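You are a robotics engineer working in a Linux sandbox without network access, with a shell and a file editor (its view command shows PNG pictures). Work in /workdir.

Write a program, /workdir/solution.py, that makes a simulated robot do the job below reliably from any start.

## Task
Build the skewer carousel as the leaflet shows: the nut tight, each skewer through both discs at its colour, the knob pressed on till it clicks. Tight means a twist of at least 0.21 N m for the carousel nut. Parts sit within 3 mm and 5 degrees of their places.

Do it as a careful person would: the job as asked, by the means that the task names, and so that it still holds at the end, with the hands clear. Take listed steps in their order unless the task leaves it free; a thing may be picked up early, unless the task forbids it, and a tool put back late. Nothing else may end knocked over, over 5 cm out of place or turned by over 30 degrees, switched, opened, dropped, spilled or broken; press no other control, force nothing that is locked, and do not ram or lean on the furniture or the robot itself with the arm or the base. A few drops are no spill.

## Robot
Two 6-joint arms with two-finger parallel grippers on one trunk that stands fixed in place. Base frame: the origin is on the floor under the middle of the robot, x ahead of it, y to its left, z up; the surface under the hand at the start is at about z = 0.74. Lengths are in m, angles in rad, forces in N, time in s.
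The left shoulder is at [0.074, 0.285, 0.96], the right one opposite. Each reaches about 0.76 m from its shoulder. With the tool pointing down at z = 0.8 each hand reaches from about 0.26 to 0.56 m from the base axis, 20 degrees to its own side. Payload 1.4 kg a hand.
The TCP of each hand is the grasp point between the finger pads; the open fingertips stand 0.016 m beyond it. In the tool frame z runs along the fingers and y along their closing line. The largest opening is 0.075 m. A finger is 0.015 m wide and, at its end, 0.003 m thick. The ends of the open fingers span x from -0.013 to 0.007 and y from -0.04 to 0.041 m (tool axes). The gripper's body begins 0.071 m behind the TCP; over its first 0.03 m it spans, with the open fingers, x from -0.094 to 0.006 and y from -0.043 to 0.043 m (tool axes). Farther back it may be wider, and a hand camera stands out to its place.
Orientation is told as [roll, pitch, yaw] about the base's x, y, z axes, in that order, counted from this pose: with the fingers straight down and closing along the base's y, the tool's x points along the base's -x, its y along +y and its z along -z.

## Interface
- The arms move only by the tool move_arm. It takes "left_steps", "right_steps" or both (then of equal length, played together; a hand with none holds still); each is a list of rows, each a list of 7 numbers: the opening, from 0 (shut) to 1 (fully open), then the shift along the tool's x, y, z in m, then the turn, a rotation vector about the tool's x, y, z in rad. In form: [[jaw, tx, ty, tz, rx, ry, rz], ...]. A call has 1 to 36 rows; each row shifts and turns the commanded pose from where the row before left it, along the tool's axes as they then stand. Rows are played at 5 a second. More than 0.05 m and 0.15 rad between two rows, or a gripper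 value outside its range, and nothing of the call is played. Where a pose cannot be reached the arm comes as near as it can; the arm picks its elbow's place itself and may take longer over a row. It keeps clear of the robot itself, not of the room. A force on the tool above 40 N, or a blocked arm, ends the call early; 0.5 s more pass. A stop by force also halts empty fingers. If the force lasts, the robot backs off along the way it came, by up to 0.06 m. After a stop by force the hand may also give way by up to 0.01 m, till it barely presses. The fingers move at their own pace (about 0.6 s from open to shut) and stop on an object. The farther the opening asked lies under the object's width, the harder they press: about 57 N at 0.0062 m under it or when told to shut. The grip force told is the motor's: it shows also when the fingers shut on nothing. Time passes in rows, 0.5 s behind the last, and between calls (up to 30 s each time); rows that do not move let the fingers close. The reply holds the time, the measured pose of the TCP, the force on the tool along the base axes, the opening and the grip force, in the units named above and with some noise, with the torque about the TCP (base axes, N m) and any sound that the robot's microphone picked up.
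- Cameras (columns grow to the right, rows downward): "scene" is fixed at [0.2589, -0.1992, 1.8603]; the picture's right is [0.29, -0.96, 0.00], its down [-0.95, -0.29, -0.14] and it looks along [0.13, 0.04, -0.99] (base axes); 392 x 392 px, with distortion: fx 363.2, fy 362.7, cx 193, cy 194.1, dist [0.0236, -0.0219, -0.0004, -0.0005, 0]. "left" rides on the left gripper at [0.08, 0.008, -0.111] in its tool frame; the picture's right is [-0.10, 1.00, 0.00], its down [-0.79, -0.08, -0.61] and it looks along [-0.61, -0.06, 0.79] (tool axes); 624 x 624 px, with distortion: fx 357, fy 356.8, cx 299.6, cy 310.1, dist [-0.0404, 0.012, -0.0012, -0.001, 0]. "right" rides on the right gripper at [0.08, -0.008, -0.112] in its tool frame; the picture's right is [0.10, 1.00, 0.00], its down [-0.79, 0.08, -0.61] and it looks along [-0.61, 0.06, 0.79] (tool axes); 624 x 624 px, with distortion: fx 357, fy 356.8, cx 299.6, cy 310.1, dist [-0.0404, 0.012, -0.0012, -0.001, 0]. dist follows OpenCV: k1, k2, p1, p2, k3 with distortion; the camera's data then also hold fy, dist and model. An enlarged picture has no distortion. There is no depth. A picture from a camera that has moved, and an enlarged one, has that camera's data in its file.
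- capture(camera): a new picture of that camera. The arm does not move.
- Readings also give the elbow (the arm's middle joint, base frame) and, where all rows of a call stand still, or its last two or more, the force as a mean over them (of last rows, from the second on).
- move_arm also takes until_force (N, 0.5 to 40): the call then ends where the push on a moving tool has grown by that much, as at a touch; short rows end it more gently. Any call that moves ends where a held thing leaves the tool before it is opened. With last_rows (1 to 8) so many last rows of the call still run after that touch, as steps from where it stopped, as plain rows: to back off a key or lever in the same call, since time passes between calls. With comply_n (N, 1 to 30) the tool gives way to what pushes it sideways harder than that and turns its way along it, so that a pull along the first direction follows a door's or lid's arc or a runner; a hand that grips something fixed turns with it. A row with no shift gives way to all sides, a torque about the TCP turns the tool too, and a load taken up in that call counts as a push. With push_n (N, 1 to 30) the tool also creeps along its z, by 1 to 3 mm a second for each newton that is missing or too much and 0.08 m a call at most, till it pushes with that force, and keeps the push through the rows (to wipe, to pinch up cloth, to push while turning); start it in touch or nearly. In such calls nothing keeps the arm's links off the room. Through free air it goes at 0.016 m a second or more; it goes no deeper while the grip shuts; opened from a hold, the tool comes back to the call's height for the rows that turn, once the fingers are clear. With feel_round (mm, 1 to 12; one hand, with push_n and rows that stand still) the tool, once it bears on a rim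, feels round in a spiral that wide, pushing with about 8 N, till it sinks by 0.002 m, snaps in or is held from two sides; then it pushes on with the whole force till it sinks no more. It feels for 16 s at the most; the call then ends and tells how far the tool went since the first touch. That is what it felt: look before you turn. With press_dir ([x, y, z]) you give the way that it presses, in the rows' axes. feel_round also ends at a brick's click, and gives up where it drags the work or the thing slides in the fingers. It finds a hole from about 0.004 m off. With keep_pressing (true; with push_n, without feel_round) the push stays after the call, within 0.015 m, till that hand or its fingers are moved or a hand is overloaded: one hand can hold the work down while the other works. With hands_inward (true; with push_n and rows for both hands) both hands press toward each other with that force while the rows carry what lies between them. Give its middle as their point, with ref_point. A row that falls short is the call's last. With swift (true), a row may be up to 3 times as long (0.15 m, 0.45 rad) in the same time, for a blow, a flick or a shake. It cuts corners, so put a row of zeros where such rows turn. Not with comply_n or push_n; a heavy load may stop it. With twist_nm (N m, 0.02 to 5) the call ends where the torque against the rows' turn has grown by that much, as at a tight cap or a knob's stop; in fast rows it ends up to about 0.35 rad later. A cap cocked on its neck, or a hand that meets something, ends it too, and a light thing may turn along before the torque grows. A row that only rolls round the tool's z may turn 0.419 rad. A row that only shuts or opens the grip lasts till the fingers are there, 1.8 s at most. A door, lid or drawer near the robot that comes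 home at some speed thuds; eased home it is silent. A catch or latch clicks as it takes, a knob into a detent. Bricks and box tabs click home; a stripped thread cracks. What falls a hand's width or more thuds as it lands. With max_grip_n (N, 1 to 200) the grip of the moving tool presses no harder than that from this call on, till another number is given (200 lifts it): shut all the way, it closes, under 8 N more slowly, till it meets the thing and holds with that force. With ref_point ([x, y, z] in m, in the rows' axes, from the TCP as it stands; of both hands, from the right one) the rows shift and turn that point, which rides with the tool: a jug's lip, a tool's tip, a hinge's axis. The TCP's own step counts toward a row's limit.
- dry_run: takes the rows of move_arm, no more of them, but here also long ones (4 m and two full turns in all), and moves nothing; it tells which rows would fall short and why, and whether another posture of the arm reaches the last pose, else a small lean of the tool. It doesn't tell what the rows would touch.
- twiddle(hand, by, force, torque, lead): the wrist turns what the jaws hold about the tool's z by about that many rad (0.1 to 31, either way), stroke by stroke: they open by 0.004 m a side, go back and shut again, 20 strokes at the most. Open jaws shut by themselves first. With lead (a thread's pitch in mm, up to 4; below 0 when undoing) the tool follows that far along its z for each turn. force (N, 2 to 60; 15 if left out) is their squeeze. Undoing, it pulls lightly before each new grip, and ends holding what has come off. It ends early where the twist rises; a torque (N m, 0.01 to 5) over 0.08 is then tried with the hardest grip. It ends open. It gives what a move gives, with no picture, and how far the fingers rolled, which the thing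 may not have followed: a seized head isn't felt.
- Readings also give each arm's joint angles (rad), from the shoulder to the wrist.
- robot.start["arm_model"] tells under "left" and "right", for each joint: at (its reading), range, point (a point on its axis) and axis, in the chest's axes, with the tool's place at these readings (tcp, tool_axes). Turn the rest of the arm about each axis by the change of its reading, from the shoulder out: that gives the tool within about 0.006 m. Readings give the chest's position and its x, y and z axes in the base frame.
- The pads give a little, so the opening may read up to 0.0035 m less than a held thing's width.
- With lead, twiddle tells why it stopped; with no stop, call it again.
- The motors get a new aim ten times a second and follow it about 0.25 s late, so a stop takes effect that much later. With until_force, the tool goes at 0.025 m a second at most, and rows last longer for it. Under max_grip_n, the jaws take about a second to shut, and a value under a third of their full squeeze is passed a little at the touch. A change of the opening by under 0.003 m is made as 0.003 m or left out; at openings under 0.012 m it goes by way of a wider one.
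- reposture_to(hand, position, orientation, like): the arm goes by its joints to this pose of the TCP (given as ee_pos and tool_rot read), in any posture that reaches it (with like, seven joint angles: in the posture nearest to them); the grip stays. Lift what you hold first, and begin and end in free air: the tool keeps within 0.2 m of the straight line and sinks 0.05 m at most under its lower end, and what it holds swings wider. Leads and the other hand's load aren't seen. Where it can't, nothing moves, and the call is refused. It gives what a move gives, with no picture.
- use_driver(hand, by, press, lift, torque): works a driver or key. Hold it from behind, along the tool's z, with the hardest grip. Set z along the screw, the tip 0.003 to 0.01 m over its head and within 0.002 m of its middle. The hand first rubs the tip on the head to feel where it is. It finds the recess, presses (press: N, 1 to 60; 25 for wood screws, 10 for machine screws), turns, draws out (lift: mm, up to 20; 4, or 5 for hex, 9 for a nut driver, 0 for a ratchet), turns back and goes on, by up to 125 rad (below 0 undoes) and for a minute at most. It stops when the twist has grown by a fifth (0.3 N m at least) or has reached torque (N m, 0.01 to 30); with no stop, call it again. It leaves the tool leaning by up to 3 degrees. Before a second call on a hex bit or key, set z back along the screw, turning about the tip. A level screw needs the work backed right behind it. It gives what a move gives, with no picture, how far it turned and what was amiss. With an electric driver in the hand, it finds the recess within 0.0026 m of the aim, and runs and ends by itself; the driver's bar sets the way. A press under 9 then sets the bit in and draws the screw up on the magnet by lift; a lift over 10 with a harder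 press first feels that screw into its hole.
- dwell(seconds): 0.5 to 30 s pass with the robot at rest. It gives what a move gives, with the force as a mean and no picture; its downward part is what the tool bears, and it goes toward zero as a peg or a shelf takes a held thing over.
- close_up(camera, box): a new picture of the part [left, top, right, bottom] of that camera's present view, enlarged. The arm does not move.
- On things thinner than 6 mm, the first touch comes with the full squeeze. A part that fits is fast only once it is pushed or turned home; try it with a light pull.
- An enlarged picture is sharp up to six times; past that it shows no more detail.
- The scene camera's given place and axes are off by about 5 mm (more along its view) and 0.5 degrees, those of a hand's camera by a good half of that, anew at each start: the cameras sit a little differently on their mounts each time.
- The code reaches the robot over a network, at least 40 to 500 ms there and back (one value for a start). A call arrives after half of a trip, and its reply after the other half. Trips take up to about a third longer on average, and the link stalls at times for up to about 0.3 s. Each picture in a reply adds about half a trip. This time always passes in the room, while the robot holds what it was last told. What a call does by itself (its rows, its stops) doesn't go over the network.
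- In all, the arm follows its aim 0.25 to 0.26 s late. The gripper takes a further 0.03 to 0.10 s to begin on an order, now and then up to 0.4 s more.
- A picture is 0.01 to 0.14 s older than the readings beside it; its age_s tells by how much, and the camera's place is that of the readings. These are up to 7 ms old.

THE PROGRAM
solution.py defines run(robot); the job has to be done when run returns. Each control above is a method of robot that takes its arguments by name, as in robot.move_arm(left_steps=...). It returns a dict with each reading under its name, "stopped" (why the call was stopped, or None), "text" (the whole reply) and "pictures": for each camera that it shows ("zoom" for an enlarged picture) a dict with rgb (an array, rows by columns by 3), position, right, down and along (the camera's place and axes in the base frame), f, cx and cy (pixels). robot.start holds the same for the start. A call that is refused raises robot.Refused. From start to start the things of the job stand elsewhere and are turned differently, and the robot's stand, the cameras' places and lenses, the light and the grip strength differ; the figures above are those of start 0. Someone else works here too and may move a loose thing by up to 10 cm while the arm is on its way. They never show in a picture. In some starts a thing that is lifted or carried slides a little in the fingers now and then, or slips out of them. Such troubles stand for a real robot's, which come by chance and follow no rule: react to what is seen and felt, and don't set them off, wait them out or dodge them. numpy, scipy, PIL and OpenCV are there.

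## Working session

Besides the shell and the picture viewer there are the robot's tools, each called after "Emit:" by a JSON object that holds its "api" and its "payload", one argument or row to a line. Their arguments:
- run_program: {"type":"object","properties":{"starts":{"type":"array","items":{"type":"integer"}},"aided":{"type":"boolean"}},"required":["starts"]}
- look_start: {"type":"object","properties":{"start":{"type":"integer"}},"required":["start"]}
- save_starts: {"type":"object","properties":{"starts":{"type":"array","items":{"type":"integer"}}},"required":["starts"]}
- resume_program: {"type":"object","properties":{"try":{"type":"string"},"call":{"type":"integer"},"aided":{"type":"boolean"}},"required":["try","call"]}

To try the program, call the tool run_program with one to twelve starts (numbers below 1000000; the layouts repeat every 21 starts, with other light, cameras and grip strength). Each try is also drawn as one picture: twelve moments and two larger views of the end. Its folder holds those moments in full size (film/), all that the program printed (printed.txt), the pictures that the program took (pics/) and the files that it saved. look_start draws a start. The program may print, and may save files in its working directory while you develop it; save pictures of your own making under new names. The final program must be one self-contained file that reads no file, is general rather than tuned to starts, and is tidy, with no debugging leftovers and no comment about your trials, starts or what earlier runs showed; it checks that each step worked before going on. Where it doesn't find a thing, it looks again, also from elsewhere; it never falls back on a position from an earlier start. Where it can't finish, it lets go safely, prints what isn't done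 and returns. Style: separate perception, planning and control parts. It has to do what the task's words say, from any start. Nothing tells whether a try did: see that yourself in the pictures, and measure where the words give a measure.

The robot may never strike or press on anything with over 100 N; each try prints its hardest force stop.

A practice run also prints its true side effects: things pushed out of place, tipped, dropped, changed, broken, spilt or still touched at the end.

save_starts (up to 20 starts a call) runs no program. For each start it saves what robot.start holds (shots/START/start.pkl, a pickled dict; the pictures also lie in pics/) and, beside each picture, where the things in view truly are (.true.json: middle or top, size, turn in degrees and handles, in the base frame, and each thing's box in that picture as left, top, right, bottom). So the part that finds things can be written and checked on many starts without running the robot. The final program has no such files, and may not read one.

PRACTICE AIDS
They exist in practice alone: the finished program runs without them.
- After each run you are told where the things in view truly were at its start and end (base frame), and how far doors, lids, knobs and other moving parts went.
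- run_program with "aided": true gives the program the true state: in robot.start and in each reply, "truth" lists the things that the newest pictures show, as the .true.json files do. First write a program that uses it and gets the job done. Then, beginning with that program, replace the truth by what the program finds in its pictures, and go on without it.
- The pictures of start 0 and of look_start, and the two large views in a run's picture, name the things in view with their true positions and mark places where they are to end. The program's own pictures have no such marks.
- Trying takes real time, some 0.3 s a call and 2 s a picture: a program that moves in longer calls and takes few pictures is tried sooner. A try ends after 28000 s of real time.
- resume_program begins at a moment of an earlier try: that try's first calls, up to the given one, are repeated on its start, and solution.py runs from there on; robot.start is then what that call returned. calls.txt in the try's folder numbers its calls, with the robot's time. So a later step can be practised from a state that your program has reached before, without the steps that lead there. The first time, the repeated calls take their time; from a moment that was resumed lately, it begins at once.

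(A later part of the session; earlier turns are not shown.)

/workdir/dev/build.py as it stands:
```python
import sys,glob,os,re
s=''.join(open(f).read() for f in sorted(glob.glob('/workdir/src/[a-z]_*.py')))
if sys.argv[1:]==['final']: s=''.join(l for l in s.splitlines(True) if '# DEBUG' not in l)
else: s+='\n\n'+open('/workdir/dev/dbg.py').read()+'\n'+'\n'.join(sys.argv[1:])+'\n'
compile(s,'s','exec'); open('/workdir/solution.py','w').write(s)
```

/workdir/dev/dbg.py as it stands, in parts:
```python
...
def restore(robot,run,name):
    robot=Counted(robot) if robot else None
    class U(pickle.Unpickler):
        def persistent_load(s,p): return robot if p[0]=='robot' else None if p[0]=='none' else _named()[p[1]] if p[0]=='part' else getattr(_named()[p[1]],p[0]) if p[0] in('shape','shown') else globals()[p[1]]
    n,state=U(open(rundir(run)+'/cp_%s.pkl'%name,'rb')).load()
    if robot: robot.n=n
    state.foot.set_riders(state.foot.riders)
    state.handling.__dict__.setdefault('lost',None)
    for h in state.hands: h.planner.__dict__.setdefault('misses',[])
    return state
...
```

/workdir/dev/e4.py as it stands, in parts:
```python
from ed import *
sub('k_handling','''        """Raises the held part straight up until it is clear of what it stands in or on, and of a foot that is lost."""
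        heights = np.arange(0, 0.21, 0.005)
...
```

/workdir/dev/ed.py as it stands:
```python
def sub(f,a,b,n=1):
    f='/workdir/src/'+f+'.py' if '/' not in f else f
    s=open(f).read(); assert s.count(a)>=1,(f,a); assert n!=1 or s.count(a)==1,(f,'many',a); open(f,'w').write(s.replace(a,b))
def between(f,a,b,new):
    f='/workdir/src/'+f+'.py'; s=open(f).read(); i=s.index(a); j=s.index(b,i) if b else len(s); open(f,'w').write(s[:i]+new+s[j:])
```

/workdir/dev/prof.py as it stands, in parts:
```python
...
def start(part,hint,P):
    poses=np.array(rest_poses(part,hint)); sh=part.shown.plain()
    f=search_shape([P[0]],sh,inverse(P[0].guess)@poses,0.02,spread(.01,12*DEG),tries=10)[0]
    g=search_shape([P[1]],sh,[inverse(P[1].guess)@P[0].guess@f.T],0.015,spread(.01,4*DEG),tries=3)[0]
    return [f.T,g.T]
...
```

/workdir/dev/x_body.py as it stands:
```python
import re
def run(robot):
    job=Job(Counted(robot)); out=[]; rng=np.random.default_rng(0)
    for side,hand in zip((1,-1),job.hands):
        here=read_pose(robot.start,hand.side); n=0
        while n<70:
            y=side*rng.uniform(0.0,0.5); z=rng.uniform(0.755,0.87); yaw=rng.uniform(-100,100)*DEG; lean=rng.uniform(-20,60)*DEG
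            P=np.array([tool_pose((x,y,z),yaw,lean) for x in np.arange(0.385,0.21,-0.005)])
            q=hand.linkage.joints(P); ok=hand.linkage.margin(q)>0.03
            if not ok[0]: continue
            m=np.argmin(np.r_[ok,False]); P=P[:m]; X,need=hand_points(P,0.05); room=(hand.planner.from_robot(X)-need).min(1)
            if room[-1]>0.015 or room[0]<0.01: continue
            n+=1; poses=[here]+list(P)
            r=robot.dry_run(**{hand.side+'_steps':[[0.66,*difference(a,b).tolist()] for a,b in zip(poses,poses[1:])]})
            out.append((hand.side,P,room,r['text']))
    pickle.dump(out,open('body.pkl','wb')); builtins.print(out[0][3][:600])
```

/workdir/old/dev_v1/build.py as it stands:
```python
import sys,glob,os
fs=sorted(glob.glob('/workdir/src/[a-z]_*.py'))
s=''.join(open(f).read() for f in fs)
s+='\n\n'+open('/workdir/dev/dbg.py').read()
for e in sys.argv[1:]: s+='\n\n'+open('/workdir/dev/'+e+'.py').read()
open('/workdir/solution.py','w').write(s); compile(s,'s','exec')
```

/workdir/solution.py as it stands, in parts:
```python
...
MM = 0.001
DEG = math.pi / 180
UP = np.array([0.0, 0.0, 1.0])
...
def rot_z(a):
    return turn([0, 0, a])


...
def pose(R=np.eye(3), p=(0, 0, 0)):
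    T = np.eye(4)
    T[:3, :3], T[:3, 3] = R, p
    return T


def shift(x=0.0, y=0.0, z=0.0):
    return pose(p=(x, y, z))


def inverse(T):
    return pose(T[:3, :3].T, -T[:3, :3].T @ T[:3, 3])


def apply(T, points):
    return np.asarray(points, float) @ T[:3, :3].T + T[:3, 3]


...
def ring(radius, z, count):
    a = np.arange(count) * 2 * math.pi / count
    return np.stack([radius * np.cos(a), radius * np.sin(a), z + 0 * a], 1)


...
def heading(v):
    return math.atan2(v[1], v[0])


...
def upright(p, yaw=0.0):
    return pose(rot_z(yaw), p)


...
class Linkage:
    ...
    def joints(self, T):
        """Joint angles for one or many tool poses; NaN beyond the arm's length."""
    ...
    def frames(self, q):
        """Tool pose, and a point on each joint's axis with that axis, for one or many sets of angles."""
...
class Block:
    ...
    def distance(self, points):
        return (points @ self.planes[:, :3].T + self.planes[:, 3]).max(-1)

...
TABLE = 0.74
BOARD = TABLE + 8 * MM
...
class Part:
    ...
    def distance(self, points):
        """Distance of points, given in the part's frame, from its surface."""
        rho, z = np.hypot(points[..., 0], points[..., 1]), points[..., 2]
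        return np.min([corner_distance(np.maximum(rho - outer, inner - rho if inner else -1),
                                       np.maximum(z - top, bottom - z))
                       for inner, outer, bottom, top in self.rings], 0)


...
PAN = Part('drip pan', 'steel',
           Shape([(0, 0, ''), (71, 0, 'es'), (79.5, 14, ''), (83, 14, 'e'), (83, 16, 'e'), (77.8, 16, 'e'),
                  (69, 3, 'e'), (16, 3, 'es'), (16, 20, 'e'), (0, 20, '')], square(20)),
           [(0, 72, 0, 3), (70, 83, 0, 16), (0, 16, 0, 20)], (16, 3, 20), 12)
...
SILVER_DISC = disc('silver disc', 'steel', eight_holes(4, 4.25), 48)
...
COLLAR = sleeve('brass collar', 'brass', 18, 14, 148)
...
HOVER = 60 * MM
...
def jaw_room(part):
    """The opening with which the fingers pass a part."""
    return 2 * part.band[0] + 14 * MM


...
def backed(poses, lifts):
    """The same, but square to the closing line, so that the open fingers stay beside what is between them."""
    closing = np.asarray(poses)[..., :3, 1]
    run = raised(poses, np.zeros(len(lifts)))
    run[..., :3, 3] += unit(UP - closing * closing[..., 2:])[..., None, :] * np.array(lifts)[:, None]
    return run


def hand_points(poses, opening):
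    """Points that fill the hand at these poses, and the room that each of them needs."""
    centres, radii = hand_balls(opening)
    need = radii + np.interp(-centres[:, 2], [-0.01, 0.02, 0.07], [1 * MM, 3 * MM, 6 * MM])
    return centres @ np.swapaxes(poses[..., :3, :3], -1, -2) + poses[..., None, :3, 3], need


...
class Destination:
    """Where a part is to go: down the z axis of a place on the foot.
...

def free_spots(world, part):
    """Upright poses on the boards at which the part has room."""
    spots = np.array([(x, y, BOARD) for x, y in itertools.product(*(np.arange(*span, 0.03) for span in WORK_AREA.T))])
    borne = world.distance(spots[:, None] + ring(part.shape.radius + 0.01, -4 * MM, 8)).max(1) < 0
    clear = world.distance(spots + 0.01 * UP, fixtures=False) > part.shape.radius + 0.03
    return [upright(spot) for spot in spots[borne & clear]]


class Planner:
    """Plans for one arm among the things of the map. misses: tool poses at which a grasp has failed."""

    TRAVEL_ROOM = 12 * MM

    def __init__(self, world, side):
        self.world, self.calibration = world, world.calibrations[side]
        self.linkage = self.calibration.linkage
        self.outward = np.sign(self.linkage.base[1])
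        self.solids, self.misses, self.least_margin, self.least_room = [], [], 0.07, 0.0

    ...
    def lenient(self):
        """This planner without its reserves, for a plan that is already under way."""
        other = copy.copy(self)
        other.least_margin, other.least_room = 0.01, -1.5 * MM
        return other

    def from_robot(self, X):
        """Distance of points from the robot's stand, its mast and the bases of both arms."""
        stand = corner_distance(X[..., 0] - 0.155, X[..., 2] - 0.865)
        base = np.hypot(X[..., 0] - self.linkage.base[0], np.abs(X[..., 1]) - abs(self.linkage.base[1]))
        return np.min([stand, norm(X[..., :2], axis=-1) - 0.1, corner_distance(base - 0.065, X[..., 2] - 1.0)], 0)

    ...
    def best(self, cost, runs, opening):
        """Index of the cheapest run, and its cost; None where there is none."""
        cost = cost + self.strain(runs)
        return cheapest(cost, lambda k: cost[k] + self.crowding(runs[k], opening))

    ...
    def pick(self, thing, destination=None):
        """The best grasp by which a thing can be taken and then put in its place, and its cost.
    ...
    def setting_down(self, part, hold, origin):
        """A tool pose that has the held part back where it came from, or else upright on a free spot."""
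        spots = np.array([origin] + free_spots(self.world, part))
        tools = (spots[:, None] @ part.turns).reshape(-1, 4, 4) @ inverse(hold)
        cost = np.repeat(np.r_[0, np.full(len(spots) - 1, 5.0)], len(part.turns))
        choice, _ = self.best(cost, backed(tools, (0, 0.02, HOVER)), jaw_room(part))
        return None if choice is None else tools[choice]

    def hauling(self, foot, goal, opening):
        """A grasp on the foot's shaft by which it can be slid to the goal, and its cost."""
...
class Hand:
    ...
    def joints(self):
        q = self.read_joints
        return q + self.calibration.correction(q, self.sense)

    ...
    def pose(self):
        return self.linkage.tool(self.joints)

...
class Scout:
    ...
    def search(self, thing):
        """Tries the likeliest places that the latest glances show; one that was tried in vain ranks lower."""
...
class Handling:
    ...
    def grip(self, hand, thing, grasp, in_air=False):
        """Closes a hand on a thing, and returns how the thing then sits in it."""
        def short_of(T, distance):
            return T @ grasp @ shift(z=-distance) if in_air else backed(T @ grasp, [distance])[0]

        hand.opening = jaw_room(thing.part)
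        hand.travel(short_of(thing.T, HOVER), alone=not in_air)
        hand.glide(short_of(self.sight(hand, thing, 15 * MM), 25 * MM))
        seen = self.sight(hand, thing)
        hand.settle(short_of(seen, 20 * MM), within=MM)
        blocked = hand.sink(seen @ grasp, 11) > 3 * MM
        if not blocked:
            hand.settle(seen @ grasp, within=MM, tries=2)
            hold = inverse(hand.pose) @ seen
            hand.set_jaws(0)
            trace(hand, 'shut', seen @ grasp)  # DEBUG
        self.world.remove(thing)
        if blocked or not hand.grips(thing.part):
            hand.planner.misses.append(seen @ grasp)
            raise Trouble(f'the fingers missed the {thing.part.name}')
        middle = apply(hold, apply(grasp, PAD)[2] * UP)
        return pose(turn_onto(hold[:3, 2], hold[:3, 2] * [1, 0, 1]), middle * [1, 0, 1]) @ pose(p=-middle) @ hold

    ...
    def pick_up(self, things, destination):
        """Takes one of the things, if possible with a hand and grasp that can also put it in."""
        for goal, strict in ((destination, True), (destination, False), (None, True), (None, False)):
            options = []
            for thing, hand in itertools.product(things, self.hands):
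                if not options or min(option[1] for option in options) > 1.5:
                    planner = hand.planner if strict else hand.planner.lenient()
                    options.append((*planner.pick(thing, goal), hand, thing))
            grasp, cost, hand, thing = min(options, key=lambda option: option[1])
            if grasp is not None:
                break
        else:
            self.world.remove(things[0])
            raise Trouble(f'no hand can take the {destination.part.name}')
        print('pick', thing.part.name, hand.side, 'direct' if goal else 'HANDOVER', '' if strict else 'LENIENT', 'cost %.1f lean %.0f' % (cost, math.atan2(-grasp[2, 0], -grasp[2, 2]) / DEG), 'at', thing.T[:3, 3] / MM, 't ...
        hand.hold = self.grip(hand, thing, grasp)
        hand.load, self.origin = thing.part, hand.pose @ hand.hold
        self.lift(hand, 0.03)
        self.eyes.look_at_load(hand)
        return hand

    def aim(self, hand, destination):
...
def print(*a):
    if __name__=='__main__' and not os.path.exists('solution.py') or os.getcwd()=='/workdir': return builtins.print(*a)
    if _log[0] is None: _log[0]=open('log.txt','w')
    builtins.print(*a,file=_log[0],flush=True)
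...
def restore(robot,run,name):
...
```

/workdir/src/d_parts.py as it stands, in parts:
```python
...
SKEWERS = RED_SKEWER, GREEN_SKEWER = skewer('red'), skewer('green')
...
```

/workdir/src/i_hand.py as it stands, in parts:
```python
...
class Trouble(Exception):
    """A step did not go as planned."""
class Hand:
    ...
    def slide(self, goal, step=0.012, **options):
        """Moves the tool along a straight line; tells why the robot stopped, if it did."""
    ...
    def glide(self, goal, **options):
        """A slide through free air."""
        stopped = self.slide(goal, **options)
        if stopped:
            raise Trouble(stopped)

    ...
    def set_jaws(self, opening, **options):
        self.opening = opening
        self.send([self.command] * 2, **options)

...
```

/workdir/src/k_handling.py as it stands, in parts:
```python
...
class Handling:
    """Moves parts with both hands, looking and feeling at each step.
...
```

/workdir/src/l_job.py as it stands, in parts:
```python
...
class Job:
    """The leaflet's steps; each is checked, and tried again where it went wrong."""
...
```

```bash
cd /workdir; python3 dev/build.py; cat > dev/t_b2.py <<'EOF'
import sys,re; sys.path.insert(0,'/workdir')
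from solution import *
job=restore(None,'043_start34',6); th=job.scout.need(COLLAR)[0]; h=job.hands[0]; d=Destination(COLLAR,job.foot)
g,c=h.planner.pick(th,d); T=backed(th.T@g,[0.025])[0]; q=h.linkage.joints(T); _,pts,_=h.linkage.frames(q)
X,need=hand_points(T[None],0.05); r=h.planner.from_robot(X)-need
print(T[:3,3]/MM,'yaw',heading(-T[:3,0]*[1,1,0])/DEG,'q',q/DEG,'room',r.min()/MM,X[0][r.argmin()]/MM,'cam',apply(T,[0.088,0,-0.121])/MM); print(pts/MM)
D=pickle.load(open('/workdir/runs/052_start34/body.pkl','rb'))
# fit: ball at tool point (x,z) with radius R against the stand x<X0, z<Z0
pos=[];neg=[]
for side,P,room,text in D:
    m=re.search(r'row (\d+): ([^;]*)',text); k=int(m[1])-1 if m else len(P)
    if m and 'body' in m[2]: pos.append(P[k])
    if k>0: neg.append(P[k-1])
pos=np.array(pos);neg=np.array(neg); print(len(pos),len(neg))
for name,p in (('tcp',(0,0,0)),('body',(-.044,0,-.08)),('cam',(.08,0,-.11))):
    print(name,'pos x',np.percentile(apply_(pos,p)[:,0],[0,25,50,75,100])*1000) if 0 else None
for T in pos:
    print(np.r_[T[:3,3],apply(T,[-.02,0,-.04]),apply(T,[.088,0,-.121])]/MM,'%.0f'%(heading(-T[:3,0]*[1,1,0])/DEG)) if T[0,3]>0.226 else None
EOF
python3 dev/t_b2.py
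```

```text
[307.8 292.6 790.6] yaw 32.18772036255263 q [-11.2   0.8 157.5  -4.7  23.4  38. ] room 5.4425620740619 [184.4 223.3 839.8] cam [188.7 216.5 839.8]
[[  59.9  299.9  960. ]
 [  79.5  296.   960. ]
 [  82.9  295.3 1224. ]
 [ 226.5  266.8 1018.6]
 [ 258.9  260.4  952.3]
 [ 258.9  260.4  952.3]]
89 139
[235.  406.6 860.  226.5 403.3 903.7 100.8 354.2 900.2] 21
[295.   14.2 769.3 291.6  11.9 813.8 180.3 -63.6 825.8] 34
[285.  182.6 767.1 266.3 173.5 806.8 150.3 117.4 766.6] 26
[315.  378.9 812.2 302.5 377.6 855.1 169.  363.9 841. ] 6
[290.  207.3 839.5 274.5 193.2 879.  179.2 106.8 837.9] 42
[315.  133.1 817.  294.5 137.2 856.5 168.4 162.8 815.6] -11
[260.  359.6 756.8 262.7 363.  801.4 182.  261.2 838.2] 52
[295.   62.3 788.2 296.7  62.8 832.8 170.8  23.8 862.2] 17
[320.  190.4 804.4 296.6 191.3 842.5 170.9 196.2 793.6] -2
[240.  387.8 790.5 228.1 400.2 831.8 136.5 495.1 803.4] -46
[240.  440.7 813.7 219.1 453.3 851.2 112.6 517.7 799.1] -31
[290.  357.3 774.2 271.5 364.4 814.3 150.2 410.6 777.2] -21
[230.  436.8 809.3 228.5 425.5 852.6 211.  292.  842.2] 83
[320.   98.6 847.9 296.   99.6 885.6 171.1 104.4 834.6] -2
[305.  406.8 824.3 287.9 396.5 864.3 176.8 329.7 826.6] 31
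[290.  438.8 765.  280.5 430.3 807.8 180.3 341.  793.1] 42
[255.  203.5 755.  244.2 191.1 796.6 157.1  91.4 770.2] 49
[280.  238.1 804.3 279.7 238.2 849.  151.5 273.1 872.4] -15
[255.  284.5 850.  240.9 282.9 892.4 108.1 268.  873.2] 6
[230.  348.1 792.7 227.6 353.3 837.1 170.4 475.4 843.9] -65
[235.  256.1 757.8 228.  272.9 798.6 177.4 393.9 766.4] -67
[250.  305.7 763.5 250.3 305.3 808.2 166.4 407.9 833.8] -51
[270.  374.1 765.  281.1 371.2 808.2 162.9 402.5 865.5] -15
[300.  288.6 816.6 290.9 282.4 860.  179.8 206.3 850.6] 34
[ 265.  -231.4  788.   260.9 -225.7  832.1  181.9 -116.3  835.1] -54
[ 250.  -265.6  851.7  256.6 -265.9  896.   128.9 -259.9  939.5] -3
[ 280.  -129.1  773.   268.2 -139.9  814.7  170.1 -229.2  789.7] 42
[ 285.  -338.9  797.4  286.1 -338.6  842.1  158.6 -373.1  869.7] 15
[ 240.  -468.3  799.6  233.  -451.8  840.6  181.8 -330.8  809.5] -67
[ 250.  -447.4  760.6  248.3 -444.4  805.1  181.9 -327.7  819.2] -60
[ 255.  -282.9  868.4  239.6 -278.9  910.1  111.  -245.9  885.4] -14
[ 255.  -216.1  813.9  249.1 -205.5  856.9  184.1  -87.8  843.9] -61
[ 285.  -361.2  772.   278.4 -354.8  815.7  181.  -261.4  812. ] -44
[ 245.  -284.1  858.5  255.7 -286.1  901.9  134.7 -263.8  957.5] -10
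[ 285.  -403.6  757.6  291.1 -406.5  801.8  175.5 -352.4  845.8] -25
[ 290.  -463.4  803.   288.3 -462.7  847.7  165.1 -410.9  866.4] -23
[ 230.  -354.2  781.6  226.7 -344.5  825.1  183.3 -216.8  817.9] -71
[ 230.  -334.4  804.4  228.5 -329.5  848.8  188.3 -200.9  857.7] -73
[ 285.  -457.6  841.4  270.  -442.4  880.7  179.7 -351.3  838.6] -45
[ 265.  -263.1  808.4  258.9 -254.2  851.8  182.6 -143.2  843.2] -55
[265.  -37.8 756.1 273.4 -45.2 799.4 181.5  35.9 856. ] -41
[ 310.  -333.   780.3  297.3 -336.4  823.1  168.  -371.8  807.2] 15
[ 245.  -165.9  783.3  249.7 -161.2  827.5  159.4 -251.7  871. ] 45
[ 255.   -74.6  765.1  243.5  -87.1  806.4  154.2 -184.4  778.5] 47
[ 250.  -493.8  802.8  244.5 -482.8  845.8  184.5 -362.6  832.4] -63
[ 275.  -424.   784.7  267.5 -414.9  827.8  182.1 -311.1  816.2] -51
[ 280.  -387.3  777.6  279.4 -386.8  822.4  178.6 -299.6  844. ] -41
[ 230.  -215.6  789.3  228.8 -202.3  832.   239.7 -321.3  894.7] 95
[ 320.  -105.7  802.1  296.2 -100.5  839.5  174.5  -74.3  787.3] -12
[ 320.  -202.8  855.   302.2 -198.9  895.8  174.1 -170.9  863.6] -12
```

```bash
cd /workdir; grep -h -B4 -A2 "TEXT.*\(left the\|leaves\|lost\|slip\|no longer\)" runs/0[3-4]*/log.txt | cut -c1-210 | head -60; grep -c "slid " runs/04[23]*/log.txt
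```

```text
  [90 c306 l] look black disc 0.82 tilt 0.4 err [-7.5  0.2 -0.6] yaw 0.8 true tilt 0
    c308 l sink off [-0.6  0.1  0.4] rot 0.3 F [ 1.  -0.3  3. ] Mz 0.01 gap 45.6
    c309 l shut off [-0.1 -0.2  0.1] rot 0.3 F [-2.4  2.2  4.9] Mz -0.05 gap 30.9
  [91 c311 l] load black disc 0.83 tilt 1.3 err [-6.4 -0.6 17.4] yaw 4.7 true tilt 1 change [0.8 0.6 0.6] [0.3 0.  0.1]
   TEXT call 312 stopped in row 1 (left hand): the held thing left the tool; the commanded pose is now the measured one
    c312 l travel off [ -41.1  229.1 -174.9] rot 55.8 F [-0.1 -0.1 -2.1] Mz -0.02 gap 0.0 STOP
Trouble at "put the black disc on": stopped in row 1 (left hand): the held thing left the tool; the commanded pose is now the measured one
--
  [103 c364 l] look brass collar 0.79 tilt 0.7 err [-8.4  0.6 -1.1] yaw 0.6 true tilt 0
  [104 c366 l] look brass collar 0.75 tilt 0.7 err [-8.4  0.2 -1.1] yaw 0.5 true tilt 0
    c368 l sink off [ 0.4  0.3 -0.2] rot 0.2 F [-0.8 -0.7  2.9] Mz 0.00 gap 50.2
    c369 l shut off [0.8 0.4 0. ] rot 0.3 F [-2.  -0.4  1.5] Mz -0.01 gap 34.7
   TEXT call 370 stopped in row 4 (left hand): the held thing left the tool; the commanded pose is now the measured one
Trouble at "put the brass collar on": stopped in row 4 (left hand): the held thing left the tool; the commanded pose is now the measured one
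   at call 370 glide < lift < pick_up < install < attempt
--
  [83 c223 l] look long spacer 0.82 tilt 0.7 err [ 5.8 -5.4 -3.3] yaw -0.6 true tilt 0 change [ 0.  -0.9 -0.9] [-0.1  0.3 -0.1]
  [84 c225 l] look long spacer 0.83 tilt 0.7 err [ 6.1 -5.1 -2.8] yaw -0.5 true tilt 0 change [ 0.3 -0.2 -0.1] [-0.   0.2  0.1]
    c228 l sink off [ 0.5 -0.1  0.1] rot 0.1 F [0.4 0.5 1.5] Mz 0.02 gap 42.0
    c229 l shut off [ 0.8  0.4 -0.7] rot 0.4 F [-0.9  0.4  3.6] Mz -0.02 gap 26.9
   TEXT call 230 stopped in row 4 (left hand): the held thing left the tool; the commanded pose is now the measured one
Trouble at "put the long spacer on": stopped in row 4 (left hand): the held thing left the tool; the commanded pose is now the measured one
   at call 230 glide < lift < pick_up < install < attempt
runs/042_start23/log.txt:1
runs/042_start24/log.txt:0
runs/042_start26/log.txt:1
runs/042_start27/log.txt:1
runs/042_start53/log.txt:0
runs/043_start23/log.txt:4
runs/043_start28/log.txt:0
runs/043_start29/log.txt:0
runs/043_start31/log.txt:1
runs/043_start34/log.txt:0
```

```bash
cd /workdir; cat src/f_search.py
```

```text
# ======================================================================================
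# Perception: where on the table a part may be
# ======================================================================================

WORK_AREA = np.array([(0.18, -0.56), (0.74, 0.64)])
GRAIN = 1.25 * MM


def ramp(value, low, high):
    return np.clip((value - low) / (high - low), 0, 1)


def materials(tones, sample):
    """For each material, how much these tones look like it; sample holds the tones of a whole view."""
    warmth = sample[:, 0] - sample[:, 2]
    low, high = np.percentile(warmth, (10, 40))
    cast = tones - np.median((sample - sample[:, 1:2])[(warmth >= low) & (warmth <= high)], 0)
    red, yellow = cast[..., 0] - cast[..., 1], cast[..., 1] - cast[..., 2]
    rest, found = 1.0, {}
    for name, share in (('red', ramp(red - 0.3 * yellow, 0.3, 0.5)),
                        ('green', ramp(0.3 * yellow - red, 0.25, 0.4) * ramp(red, -0.05, -0.15)),
                        ('brass', ramp(yellow - 1.2 * red, 0.15, 0.3)),
                        ('wood', ramp(red + yellow, 0.25, 0.45)),
                        ('black', ramp(tones[..., 1] - np.percentile(sample[:, 1], 75), -0.35, -0.6)),
                        ('pale', 1.0)):
        found[name] = rest * share
        rest = rest - found[name]
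    found['steel'] = found['pale'] + 0.5 * found['black'] + 0.7 * found['wood']
    return found


def resting(part, R, xy, level):
    """The pose of a part that is turned by R and touches the level, with its core over a point."""
    return pose(R, [*(xy - (R @ part.core)[:2]), level - (part.points @ R[2]).min()])


def attitudes(tilts, spacing):
    """Turns that tilt an upright thing by these angles, in directions about spacing apart (degrees)."""
    counts = [max(1, round(360 * math.sin(tilt * DEG) / spacing)) for tilt in tilts]
    return [turn(axis) for tilt, count in zip(tilts, counts) for axis in ring(tilt * DEG, 0, count)]


class Overview(Picture):
    """What a picture shows of the work area, laid level: x runs up and y to the left."""

    CORNERS = WORK_AREA + [[-0.08], [0.12]]
    CELL = 0.08

    def __init__(self, picture, camera):
        eye = camera[:3, 3]
        (near, right), (far, left) = self.CORNERS
        size = round((left - right) / GRAIN), round((far - near) / GRAIN)
        super().__init__(dict(rgb=np.zeros(size[::-1] + (3,), np.uint8), f=(eye[2] - BOARD) / GRAIN,
                              cx=(left - eye[1]) / GRAIN, cy=(far - eye[0]) / GRAIN,
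                              position=eye, right=(0, -1, 0), down=(-1, 0, 0), along=(0, 0, -1)))
        rays = self.ray(np.stack(np.meshgrid(*map(np.arange, size)), -1))
        source = np.float32(picture.project(rays @ self.camera[:3, :3].T @ camera[:3, :3])).clip(-9, 9999)
        self.rgb = cv2.remap(picture.rgb, source, None, cv2.INTER_LINEAR, borderMode=cv2.BORDER_REPLICATE)
        self.clear = cv2.remap(picture.clear, source, None, cv2.INTER_NEAREST) * (rays[..., 2] > 0.5)
        tones = picture.tones(1.0)
        self.edges = EdgeMap(self, 1.0, 0.55 * self.CELL / GRAIN)
        self.layers = {name: self.edges.pad(cv2.remap(np.float32(share), source, None, cv2.INTER_LINEAR) * self.clear)
                       for name, share in materials(tones, tones[picture.clear > 0]).items()}
        self._tones.clear()

    def sees(self, points):
        """Which of these points (base frame) are in view."""
        u, v = np.int32(self.project(apply(inverse(self.camera), points)).clip(0, self.size - 1)).T
        return self.clear[v, u] > 0

    def share(self, material, X):
        """How much of these points is of the material, for every shift of them within reach."""
        pixels = self.project(X)
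        return self.edges.means(itertools.repeat(self.layers[material]), pixels[self.inside(pixels, 1)])

    def hints(self, part, R, cell, level):
        """Poses, all turned by R, at which edges and colour suit the part; each with a score."""
        shape, found = part.shape.plain(), []
        margin = int(0.55 * (self.CELL - cell) / GRAIN)
        window = np.pad(np.ones((2 * (self.edges.reach - margin) + 1,) * 2), margin)
        for xy in itertools.product(*(np.arange(low + cell / 2, high, cell) for low, high in WORK_AREA.T)):
            T = inverse(self.camera) @ resting(part, R, xy, level)
            flesh = apply(T, part.flesh)
            share = self.share(part.material, flesh) * window
            if share.max() < 0.5 or not self.inside(self.project(flesh)).all():
                continue
            scores = self.edges.scores(Outline(self, shape, T, pitch=3.5), part not in SKEWERS)
            if part.material != 'steel':
                scores += 0.4 * (share - self.share(part.material, flesh + 1.6 * (flesh - flesh.mean(0))))
            elif not part.flat:
                hole, rim = (apply(T, ring(radius, shape.height, 8)) for radius in (3 * MM, 12 * MM))
                scores += 0.4 * (self.share('black', hole) - self.share('black', rim) if R[2, 2] > 0.9 else 0.5)
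            found += [(score, self.camera @ shift(*step * flesh[:, 2].mean() / self.f) @ T)
                      for score, step in self.edges.peaks(scores * ramp(share, 0.3, 0.7), 3) if score > 0.25]
        return found


def likely_places(part, overviews, level):
    """Poses at which the part may be, and their ranks: highest where all views of the place agree."""
    choices = [(np.eye(3), Overview.CELL)]
    if part.shape.height > 3 * part.shape.radius:
        lying = attitudes([90], 15)[:12] if part is LONG_SPACER else attitudes([90], 60)
        choices = [(np.eye(3), 0.03)] + [(R, Overview.CELL) for R in lying]
    hints = [(score, k, T) for k, view in enumerate(overviews) for R, cell in choices
             for score, T in view.hints(part, R, cell, level)]
    if not hints:
        return np.zeros((0, 4, 4)), np.zeros(0)
    scores, views, poses = map(np.array, zip(*sorted(hints, key=lambda hint: -hint[0])[:1500]))
    cores = poses[:, :3, :3] @ part.core + poses[:, :3, 3]
    near = norm(cores[:, None] - cores, axis=2) < 10 * MM + 0.3 * part.shape.radius
    support = np.array([(near * scores * (views == k)).max(1) for k in range(len(overviews))])
    seen = (support > 0) | [view.sees(cores) for view in overviews]
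    ranks, places = scores + 0.5 * support.sum(0) / (seen.sum(0) + 0.5), []
    for k in np.argsort(-ranks):
        if not near[k, places].any():
            places.append(k)
    return poses[places], ranks[places]


def find_boards(overviews):
    """The wooden boards, each as a slab and its pose."""
    rim = overviews[0].edges.reach
    wood, table = (sum(np.int32(view.layers[name][rim:, rim:]) for view in overviews) for name in ('wood', 'pale'))
    mask = cv2.morphologyEx(np.uint8(wood > table + 10), cv2.MORPH_OPEN, np.ones((7, 7)))
    found = []
    for contour in cv2.findContours(mask, cv2.RETR_EXTERNAL, cv2.CHAIN_APPROX_SIMPLE)[0]:
        (u, v), (width, length), angle = cv2.minAreaRect(contour)
        if min(width, length) * GRAIN > 0.15:
            found.append((slab(length * GRAIN, width * GRAIN, BOARD - TABLE),
                          upright([*(Overview.CORNERS[1] - np.array([v, u]) * GRAIN), TABLE], -angle * DEG)))
    return found


def rack_under(skewers):
    """The rack, as a slab and its pose, from the skewers that stand in it."""
    tips = np.array([thing.T[:2, 3] for thing in skewers])
    along = np.linalg.svd(tips - tips.mean(0))[2][0]
    reach = (tips - tips.mean(0)) @ along
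    middle = tips.mean(0) + along * (reach.max() + reach.min()) / 2
    return slab(np.ptp(reach) + 2 * RACK_END, RACK_WIDTH, RACK_HEIGHT), upright([*middle, BOARD], heading(along))


def rest_poses(part, hint):
    """The poses in which a part may rest where it is hinted at."""
    if part.flat or (part.shape.height > 3 * part.shape.radius and tilt_of(hint) < 0.1):
        return [hint]
    tilts = (0, 22, 45, 68, 90, 112, 135, 158, 180)[:5 if len(part.turns) == 8 else 9]
    turns = attitudes([90], 10) if part.shape.height > 3 * part.shape.radius else attitudes(tilts, 25)
    return [resting(part, R, apply(hint, part.core)[:2], BOARD - 4 * MM) for R in turns]
```

```bash
cd /workdir; grep -h "Trouble\|DONE\|HEARD" runs/042_start27/log.txt | cut -c1-150 | tail -22; grep -h -m1 -B12 "Trouble at \"put [rg]" runs/042_start27/log.txt | cut -c1-190
```

```text
DONE 4 put the silver disc on call 239 t=478 real 320
DONE 5 put the long spacer on call 281 t=535 real 363
DONE 6 put the black disc on call 312 t=576 real 397
DONE 7 put the brass collar on call 348 t=622 real 433
DONE 8 put the nut on call 414 t=694 real 492
DONE 9 tighten the nut call 528 t=961 real 734
DONE 10 find the holes call 532 t=966 real 737
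DONE 11 put red skewer 1 in call 578 t=1020 real 786
DONE 12 put red skewer 2 in call 620 t=1069 real 832
DONE 13 put red skewer 3 in call 679 t=1156 real 907
DONE 14 put red skewer 4 in call 723 t=1213 real 962
DONE 15 put green skewer 1 in call 776 t=1267 real 1012
Trouble at "put green skewer 2 in": the green skewer sits too high
Trouble at "put green skewer 2 in": the foot is not where it was
Trouble at "put green skewer 2 in": no free route
Trouble at "put green skewer 2 in": the foot is not where it was
Trouble at "put green skewer 2 in": no free route
   HEARD thud at call 938 t=1497
DONE 16 put green skewer 2 in call 1016 t=1614 real 1296
Trouble at "put green skewer 3 in": the green skewer is not where it was
Trouble at "put green skewer 3 in": the green skewer is not where it was
Trouble at "put green skewer 3 in": no hand can take the green skewer
    c815 r gate off [ 0.6 -0.2  0.5] rot 0.2 F [-4.5 -3.5 -2. ] Mz -0.03 gap 13.7
    c816 r sink off [-0.5  0.6  2.7] rot 0.1 F [1.  1.2 1.3] Mz 0.02 gap 13.7
    c817 r sink off [ 0.2  0.4 -0.5] rot 0.1 F [-0.7 -1.3 -0.1] Mz 0.04 gap 13.7
    c818 r sink off [0.2 0.  1.9] rot 0.2 F [0.3 0.6 1.8] Mz 0.00 gap 13.7
    c819 r sink off [0.8 0.  0.2] rot 0.2 F [-1.7 -1.2  3.7] Mz -0.02 gap 13.7
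release at 32.6 planned 32.4 seat 32.4
  [178 c823 r] look foot 0.63 tilt 0.3 err [-5.1  6.4  0.1] yaw -1.1 true tilt 0
  [179 c824 r] rider green skewer 0.03 tilt 1.0 err [-6.2  7.8  7.6] yaw -33.1 true tilt 0 change [-0.  -0.   7.2] [-0.1 -0.   0. ]
    c827 r travel off [-0.8 -0.8 -0.5] rot 0.3 F [ 1.4 -1.   0.7] Mz -0.04 gap 28.6
    c828 l travel off [-2.2  3.4 -3.7] rot 0.8 F [-2.7  1.5 -2. ] Mz 0.00 gap 28.6
  [180 c829 l] look foot 0.75 tilt 0.3 err [-5.7  5.1 -0.2] yaw -1.2 true tilt 0
  [181 c830 l] rider green skewer 0.59 tilt 0.3 err [-7.3  7.3  2.6] yaw -33.2 true tilt 0 change [0.1 0.1 2.5] [-0.7 -0.6 -0. ]
Trouble at "put green skewer 2 in": the green skewer sits too high
```

```bash
cd /workdir/dev; python3 - <<'EOF'
from ed import *
sub('h_plan',"self.solids, self.misses, self.least_margin, self.least_room = [], [], 0.07, 0.0","self.solids, self.misses = [], []\n        self.least_margin, self.least_room, self.stand_front = 0.07, 0.0, 0.173")
sub('h_plan',"other.least_margin, other.least_room = 0.01, -1.5 * MM","other.least_margin, other.least_room, other.stand_front = 0.01, -1.5 * MM, 0.16")
sub('h_plan',"X[..., 0] - 0.155","X[..., 0] - self.stand_front")
sub('k_handling','''            hand.planner.misses.append(seen @ grasp)
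''','')
sub('k_handling','''        hand.hold = self.grip(hand, thing, grasp)
''','''        try:
            hand.hold = self.grip(hand, thing, grasp)
        except Trouble:
            hand.planner.misses += [thing.T @ grasp] * (self.lost is None)
            raise
''')
between('h_plan','def free_spots','class Planner','''def free_spots(world, part):
    """Upright poses, on a board or on the table between them, at which the part has room."""
    radius, found = part.shape.radius, []
    near = min([apply(T, body.corners)[:, 0].min() for body, T in world.fixtures], default=0.3) + radius
    grid = np.array([(x, y, 0) for x in np.arange(near, 0.56, 0.025) for y in np.arange(-0.45, 0.5, 0.025)])
    below = world.distance(grid[:, None] + np.vstack([ring(r, BOARD - 4 * MM, 16) for r in (0.5 * radius, radius + 0.01)]))
    for level, even in ((BOARD, below.max(1) < 0), (TABLE, below.min(1) > 0)):
        spots = grid[even] + level * UP
        found += [upright(spot) for spot in spots[world.distance(spots + 0.01 * UP, fixtures=False) > radius + 0.015]]
    return found


''')
between('h_plan','        spots = np.array([origin] + free_spots','        return None if choice is None else tools[choice]','''        spots = np.array([origin] + free_spots(self.world, part))
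        turns = np.array([pose(rot_z(yaw * DEG)) for yaw in range(0, 360, 15)])
        tools = (spots[:, None] @ turns).reshape(-1, 4, 4) @ inverse(hold)
        cost = 5 + 20 * np.maximum(part.shape.radius + 0.06 - self.world.distance(spots[:, :3, 3], fixtures=False), 0)
        cost = np.repeat(np.r_[0, cost[1:]], len(turns))
        choice, _ = self.best(cost, backed(tools, (0, 0.02, HOVER)), jaw_room(part))
''')
sub('/workdir/dev/dbg.py',"h.planner.__dict__.setdefault('misses',[])","h.planner.__dict__.setdefault('misses',[]); h.planner.__dict__.setdefault('stand_front',0.173)")
EOF
cd ..; python3 dev/build.py; cat > dev/t_b3.py <<'EOF'
import sys,re; sys.path.insert(0,'/workdir')
from solution import *
job=restore(None,'043_start34',6); th=job.scout.need(COLLAR)[0]; d=Destination(COLLAR,job.foot)
for h in job.hands:
    g,c=h.planner.pick(th,d); print(h.side,c,g is not None and ((th.T@g)[:3,2], heading(-(th.T@g)[:3,0]*[1,1,0])/DEG))
job=restore(None,'043_start23',1)
for part in (PAN,COLLAR,SILVER_DISC):
  th=job.scout.need(part)[0]; d=Destination(part,job.foot)
  for h in job.hands:
    g,c=h.planner.pick(th,None)
    if g is None: continue
    t=time.time(); T=h.planner.setting_down(part,inverse(g),th.T@shift(z=0.5)); print(part.name,h.side,len(free_spots(job.world,part)),T is not None and (T@inverse(g))[:3,3]/MM,time.time()-t)
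EOF
python3 dev/t_b3.py
```

```text
left 0.9541860853600466 (array([ 0.4, -0.5, -0.8]), -47.41954773012318)
right 0.9648893952659058 (array([ 0.1,  0.7, -0.7]), 82.02549542855068)
drip pan left 0 False 0.029471874237060547
drip pan right 0 False 0.02936410903930664
brass collar left 172 [330.5 175.  740. ] 0.05941438674926758
silver disc left 25 [307.5 100.  740. ] 0.05547165870666504
```

```bash
cd /workdir; cat > dev/x_drop.py <<'EOF'
_lift=Handling.lift; _plan={}; _job=[None]; N_DROPS=(2,2)
def lift(self,hand,least=0.0):
    job=_job[0]
    if least==0 or job.done not in _plan: return _lift(self,hand,least)
    h,aside=_plan.pop(job.done); print('FORCED DROP',hand.load.name,'h %.0f'%(h/MM),aside/MM)
    hand.glide(shift(z=h)@hand.pose,step=0.008)
    if hand.load not in SKEWERS or h>0.05: hand.glide(shift(*aside)@hand.pose)
    hand.opening=jaw_room(hand.load)-8*MM; hand.slide(shift(z=0.01)@hand.pose,step=0.003); hand.set_jaws(0); hand.command=hand.read_joints; hand.sure=False
    raise Trouble('FORCED: the held thing left the tool')
Handling.lift=lift
_run=Job.run
def run_(self):
    _job[0]=self; rng=np.random.default_rng(int(abs(sum(self.hands[0].calibration.linkage.base)*1e6+self.robot.start['right_ee_pos'][1]*1e4))+SEED)
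    for k in list(rng.choice([1,2,3,4,5,6,7,18],N_DROPS[0],replace=False))+list(rng.choice(range(10,18),N_DROPS[1],replace=False)):
        _plan[int(k)]=(rng.uniform(0.035,0.08) if 10<=k<18 else rng.uniform(0.025,0.06),rng.uniform(-0.015,0.015,2))
    _run(self)
Job.run=run_
SEED=0
EOF
python3 dev/build.py MAX_FAILS=16 "exec(open('/workdir/dev/x_drop.py').read())"
```

```text
(no output)
```

Emit:
{"api": "run_program", "payload": {
  "starts": [42,44,48,54,55],
  "aided": true
}}

```text
start 42: the program ran to its end; ended at 1713 s after 994 calls; force stops 0; side effects: none; picture: runs/053_start42/film.png
truly, at the start (base frame, m): carousel foot middle [0.462, -0.052, 0.835], turned -88.0 degrees; drip pan middle [0.411, -0.295, 0.758], turned 16.0 degrees; short spacer middle [0.496, 0.338, 0.756], turned -105.0 degrees; silver skewer disc middle [0.563, 0.169, 0.758], turned -86.0 degrees; long spacer middle [0.619, 0.296, 0.778], turned -16.0 degrees; black skewer disc middle [0.393, 0.171, 0.758], turned 16.0 degrees; brass collar middle [0.315, 0.294, 0.755], turned 178.0 degrees; red skewer middle [0.338, -0.435, 0.809], turned -87.0 degrees; green skewer middle [0.41, -0.432, 0.809], turned -87.0 degrees; red skewer middle [0.374, -0.434, 0.809], turned -87.0 degrees; green skewer middle [0.518, -0.427, 0.809], turned -87.0 degrees; red skewer middle [0.446, -0.43, 0.809], turned -87.0 degrees; green skewer middle [0.554, -0.425, 0.809], turned -87.0 degrees; red skewer middle [0.482, -0.428, 0.809], turned -87.0 degrees; green skewer middle [0.59, -0.423, 0.809], turned -87.0 degrees; carousel nut middle [0.55, -0.273, 0.755], turned 122.0 degrees
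truly, at the end (base frame, m): carousel foot middle [0.372, -0.032, 0.835], turned -85.0 degrees; drip pan middle [0.372, -0.032, 0.762], turned 5.0 degrees; short spacer middle [0.372, -0.032, 0.78], turned -175.0 degrees; silver skewer disc middle [0.372, -0.032, 0.798], turned -85.0 degrees; black skewer disc middle [0.372, -0.032, 0.878], turned 4.0 degrees; brass collar middle [0.372, -0.032, 0.895], turned -176.0 degrees; red skewer middle [0.376, -0.089, 0.833], turned -23.0 degrees; green skewer middle [0.41, 0.01, 0.833], turned -25.0 degrees; red skewer middle [0.316, -0.037, 0.833], turned -24.0 degrees; green skewer middle [0.414, -0.069, 0.833], turned -40.0 degrees; red skewer middle [0.367, 0.024, 0.833], turned -39.0 degrees; green skewer middle [0.568, -0.352, 0.753], turned -79.0 degrees; red skewer middle [0.427, -0.028, 0.833], turned -40.0 degrees; green skewer middle [0.335, -0.075, 0.833], turned -28.0 degrees; carousel nut middle [0.372, -0.032, 0.909], turned 128.0 degrees; lifting knob middle [0.673, -0.352, 0.752], turned 127.0 degrees
steps done 17 fails 10 calls 994 real 1106 cpu 176 MB 511

start 44: the program ran to its end; ended at 2226 s after 1152 calls; force stops 0; side effects: none; picture: runs/053_start44/film.png
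truly, at the start (base frame, m): carousel foot middle [0.505, 0.136, 0.835], turned 6.0 degrees; drip pan middle [0.399, -0.089, 0.758], turned -90.0 degrees; short spacer middle [0.379, 0.47, 0.756], turned 173.0 degrees; silver skewer disc middle [0.525, 0.34, 0.758], turned -91.0 degrees; long spacer middle [0.6, 0.441, 0.778], turned -131.0 degrees; black skewer disc middle [0.359, 0.342, 0.758], turned -91.0 degrees; brass collar middle [0.348, 0.536, 0.752], turned 47.0 degrees; red skewer middle [0.337, -0.237, 0.809], turned -90.0 degrees; green skewer middle [0.409, -0.236, 0.809], turned -90.0 degrees; red skewer middle [0.373, -0.236, 0.809], turned -90.0 degrees; green skewer middle [0.517, -0.236, 0.809], turned -90.0 degrees; red skewer middle [0.445, -0.236, 0.809], turned -90.0 degrees; green skewer middle [0.553, -0.236, 0.809], turned -90.0 degrees; red skewer middle [0.481, -0.236, 0.809], turned -90.0 degrees; green skewer middle [0.589, -0.235, 0.809], turned -90.0 degrees; carousel nut middle [0.591, -0.054, 0.755], turned 143.0 degrees
truly, at the end (base frame, m): carousel foot middle [0.362, 0.102, 0.835], turned 5.0 degrees; drip pan middle [0.362, 0.102, 0.762], turned -85.0 degrees; short spacer middle [0.362, 0.102, 0.78], turned 95.0 degrees; silver skewer disc middle [0.362, 0.102, 0.798], turned -86.0 degrees; long spacer middle [0.362, 0.102, 0.838], turned -175.0 degrees; black skewer disc middle [0.362, 0.102, 0.878], turned -176.0 degrees; brass collar middle [0.362, 0.102, 0.895], turned -85.0 degrees; red skewer middle [0.417, 0.106, 0.833], turned -27.0 degrees; green skewer middle [0.403, 0.065, 0.833], turned -74.0 degrees; red skewer middle [0.306, 0.097, 0.833], turned 50.0 degrees; green skewer middle [0.399, 0.143, 0.833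], turned -56.0 degrees; red skewer middle [0.357, 0.157, 0.833], turned -87.0 degrees; green skewer middle [0.325, 0.058, 0.833], turned -42.0 degrees; red skewer middle [0.366, 0.045, 0.833], turned -57.0 degrees; green skewer middle [0.32, 0.138, 0.833], turned -42.0 degrees; carousel nut middle [0.362, 0.102, 0.909], turned 122.0 degrees
steps done 20 fails 8 calls 1152 real 1376 cpu 198 MB 522

start 48: the program ran to its end; ended at 1509 s after 792 calls; force stops 0; side effects: none; picture: runs/053_start48/film.png
truly, at the start (base frame, m): carousel foot middle [0.512, 0.146, 0.835], turned -85.0 degrees; drip pan middle [0.394, -0.108, 0.758], turned -88.0 degrees; short spacer middle [0.427, 0.551, 0.756], turned 27.0 degrees; silver skewer disc middle [0.564, 0.384, 0.758], turned -85.0 degrees; long spacer middle [0.621, 0.53, 0.778], turned -178.0 degrees; black skewer disc middle [0.394, 0.388, 0.758], turned 11.0 degrees; brass collar middle [0.371, 0.531, 0.755], turned -9.0 degrees; red skewer middle [0.337, -0.257, 0.809], turned -88.0 degrees; green skewer middle [0.409, -0.254, 0.809], turned -88.0 degrees; red skewer middle [0.373, -0.256, 0.809], turned -88.0 degrees; green skewer middle [0.517, -0.25, 0.809], turned -88.0 degrees; red skewer middle [0.445, -0.253, 0.809], turned -88.0 degrees; green skewer middle [0.553, -0.248, 0.809], turned -88.0 degrees; red skewer middle [0.481, -0.251, 0.809], turned -88.0 degrees; green skewer middle [0.589, -0.247, 0.809], turned -88.0 degrees; carousel nut middle [0.595, -0.091, 0.755], turned 69.0 degrees
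truly, at the end (base frame, m): carousel foot middle [0.37, 0.089, 0.835], turned -85.0 degrees; drip pan middle [0.37, 0.088, 0.762], turned -84.0 degrees; silver skewer disc middle [0.37, 0.089, 0.798], turned -175.0 degrees; long spacer middle [0.37, 0.089, 0.838], turned 95.0 degrees; black skewer disc middle [0.37, 0.089, 0.878], turned 4.0 degrees; brass collar middle [0.37, 0.089, 0.895], turned -85.0 degrees; red skewer middle [0.426, 0.093, 0.833], turned -82.0 degrees; green skewer middle [0.409, -0.254, 0.809], turned -88.0 degrees; red skewer middle [0.384, -0.215, 0.753], turned -91.0 degrees; green skewer middle [0.517, -0.25, 0.809], turned -88.0 degrees; red skewer middle [0.373, 0.032, 0.833], turned -53.0 degrees; green skewer middle [0.553, -0.248, 0.809], turned -88.0 degrees; red skewer middle [0.367, 0.144, 0.833], turned -37.0 degrees; green skewer middle [0.589, -0.247, 0.809], turned -88.0 degrees; carousel nut middle [0.37, 0.089, 0.909], turned 68.0 degrees; lifting knob middle [0.635, -0.134, 0.752], turned -38.0 degrees
steps done 13 fails 10 calls 792 real 956 cpu 163 MB 532

start 54: the program ran to its end; ended at 1463 s after 829 calls; force stops 0; side effects: none; picture: runs/053_start54/film.png
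truly, at the start (base frame, m): carousel foot middle [0.409, -0.012, 0.835], turned -87.0 degrees; drip pan middle [0.281, -0.279, 0.758], turned 65.0 degrees; short spacer middle [0.28, 0.395, 0.754], turned -169.0 degrees; silver skewer disc middle [0.498, 0.204, 0.758], turned -90.0 degrees; long spacer middle [0.568, 0.373, 0.778], turned -122.0 degrees; black skewer disc middle [0.332, 0.204, 0.758], turned -90.0 degrees; brass collar middle [0.443, 0.397, 0.753], turned 21.0 degrees; red skewer middle [0.283, -0.409, 0.809], turned -90.0 degrees; green skewer middle [0.355, -0.409, 0.809], turned -90.0 degrees; red skewer middle [0.319, -0.409, 0.809], turned -90.0 degrees; green skewer middle [0.463, -0.41, 0.809], turned -90.0 degrees; red skewer middle [0.391, -0.409, 0.809], turned -90.0 degrees; green skewer middle [0.499, -0.41, 0.809], turned -90.0 degrees; red skewer middle [0.427, -0.41, 0.809], turned -90.0 degrees; green skewer middle [0.535, -0.41, 0.809], turned -90.0 degrees; carousel nut middle [0.617, -0.253, 0.747], turned 102.0 degrees
truly, at the end (base frame, m): carousel foot middle [0.409, -0.012, 0.835], turned -87.0 degrees; drip pan middle [0.409, -0.012, 0.762], turned 93.0 degrees; short spacer middle [0.409, -0.012, 0.78], turned 93.0 degrees; silver skewer disc middle [0.409, -0.012, 0.798], turned -88.0 degrees; long spacer middle [0.409, -0.012, 0.838], turned -178.0 degrees; black skewer disc middle [0.409, -0.012, 0.878], turned -88.0 degrees; brass collar middle [0.409, -0.012, 0.895], turned -88.0 degrees; red skewer middle [0.411, -0.069, 0.833], turned -29.0 degrees; green skewer middle [0.355, -0.409, 0.809], turned -90.0 degrees; red skewer middle [0.407, 0.043, 0.833], turned 1.0 degrees; green skewer middle [0.463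, -0.41, 0.809], turned -90.0 degrees; red skewer middle [0.464, -0.011, 0.833], turned -58.0 degrees; green skewer middle [0.499, -0.41, 0.809], turned -90.0 degrees; red skewer middle [0.424, -0.309, 0.753], turned 2.0 degrees; green skewer middle [0.535, -0.41, 0.809], turned -90.0 degrees; carousel nut middle [0.409, -0.012, 0.909], turned -48.0 degrees
steps done 13 fails 10 calls 829 real 980 cpu 164 MB 524

start 55: the program ran to its end; ended at 2843 s after 1354 calls; force stops 0; side effects: carousel skewer2 on the floor; picture: runs/053_start55/film.png
truly, at the start (base frame, m): carousel foot middle [0.494, -0.009, 0.835], turned -91.0 degrees; drip pan middle [0.369, -0.25, 0.758], turned -110.0 degrees; short spacer middle [0.465, 0.395, 0.753], turned 114.0 degrees; silver skewer disc middle [0.54, 0.207, 0.758], turned -86.0 degrees; long spacer middle [0.59, 0.375, 0.778], turned -21.0 degrees; black skewer disc middle [0.375, 0.195, 0.758], turned -86.0 degrees; brass collar middle [0.306, 0.299, 0.755], turned -37.0 degrees; red skewer middle [0.334, -0.385, 0.809], turned -88.0 degrees; green skewer middle [0.406, -0.382, 0.809], turned -88.0 degrees; red skewer middle [0.37, -0.383, 0.809], turned -88.0 degrees; green skewer middle [0.514, -0.379, 0.809], turned -88.0 degrees; red skewer middle [0.442, -0.381, 0.809], turned -88.0 degrees; green skewer middle [0.55, -0.378, 0.809], turned -88.0 degrees; red skewer middle [0.478, -0.38, 0.809], turned -88.0 degrees; green skewer middle [0.586, -0.376, 0.809], turned -88.0 degrees; carousel nut middle [0.638, -0.179, 0.747], turned -7.0 degrees
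truly, at the end (base frame, m): carousel foot middle [0.389, -0.006, 0.835], turned -93.0 degrees; drip pan middle [0.389, -0.006, 0.762], turned -93.0 degrees; short spacer middle [0.389, -0.006, 0.78], turned -3.0 degrees; silver skewer disc middle [0.389, -0.006, 0.798], turned -93.0 degrees; black skewer disc middle [0.389, -0.006, 0.878], turned -94.0 degrees; brass collar middle [0.389, -0.006, 0.895], turned -4.0 degrees; red skewer middle [0.393, 0.049, 0.833], turned -6.0 degrees; green skewer middle [0.405, -0.382, 0.809], turned -88.0 degrees; red skewer middle [0.456, -0.291, 0.005], turned -173.0 degrees; green skewer middle [0.514, -0.379, 0.809], turned -88.0 degrees; red skewer middle [0.416, -0.367, 0.786], turned -176.0 degrees; green skewer middle [0.55, -0.378, 0.809], turned -88.0 degrees; red skewer middle [0.445, -0.011, 0.833], turned -49.0 degrees; green skewer middle [0.586, -0.376, 0.809], turned -88.0 degrees; carousel nut middle [0.389, -0.006, 0.909], turned 34.0 degrees; lifting knob middle [0.57, -0.241, 0.76], turned 125.0 degrees
steps done 12 fails 11 calls 1354 real 1647 cpu 299 MB 553
```

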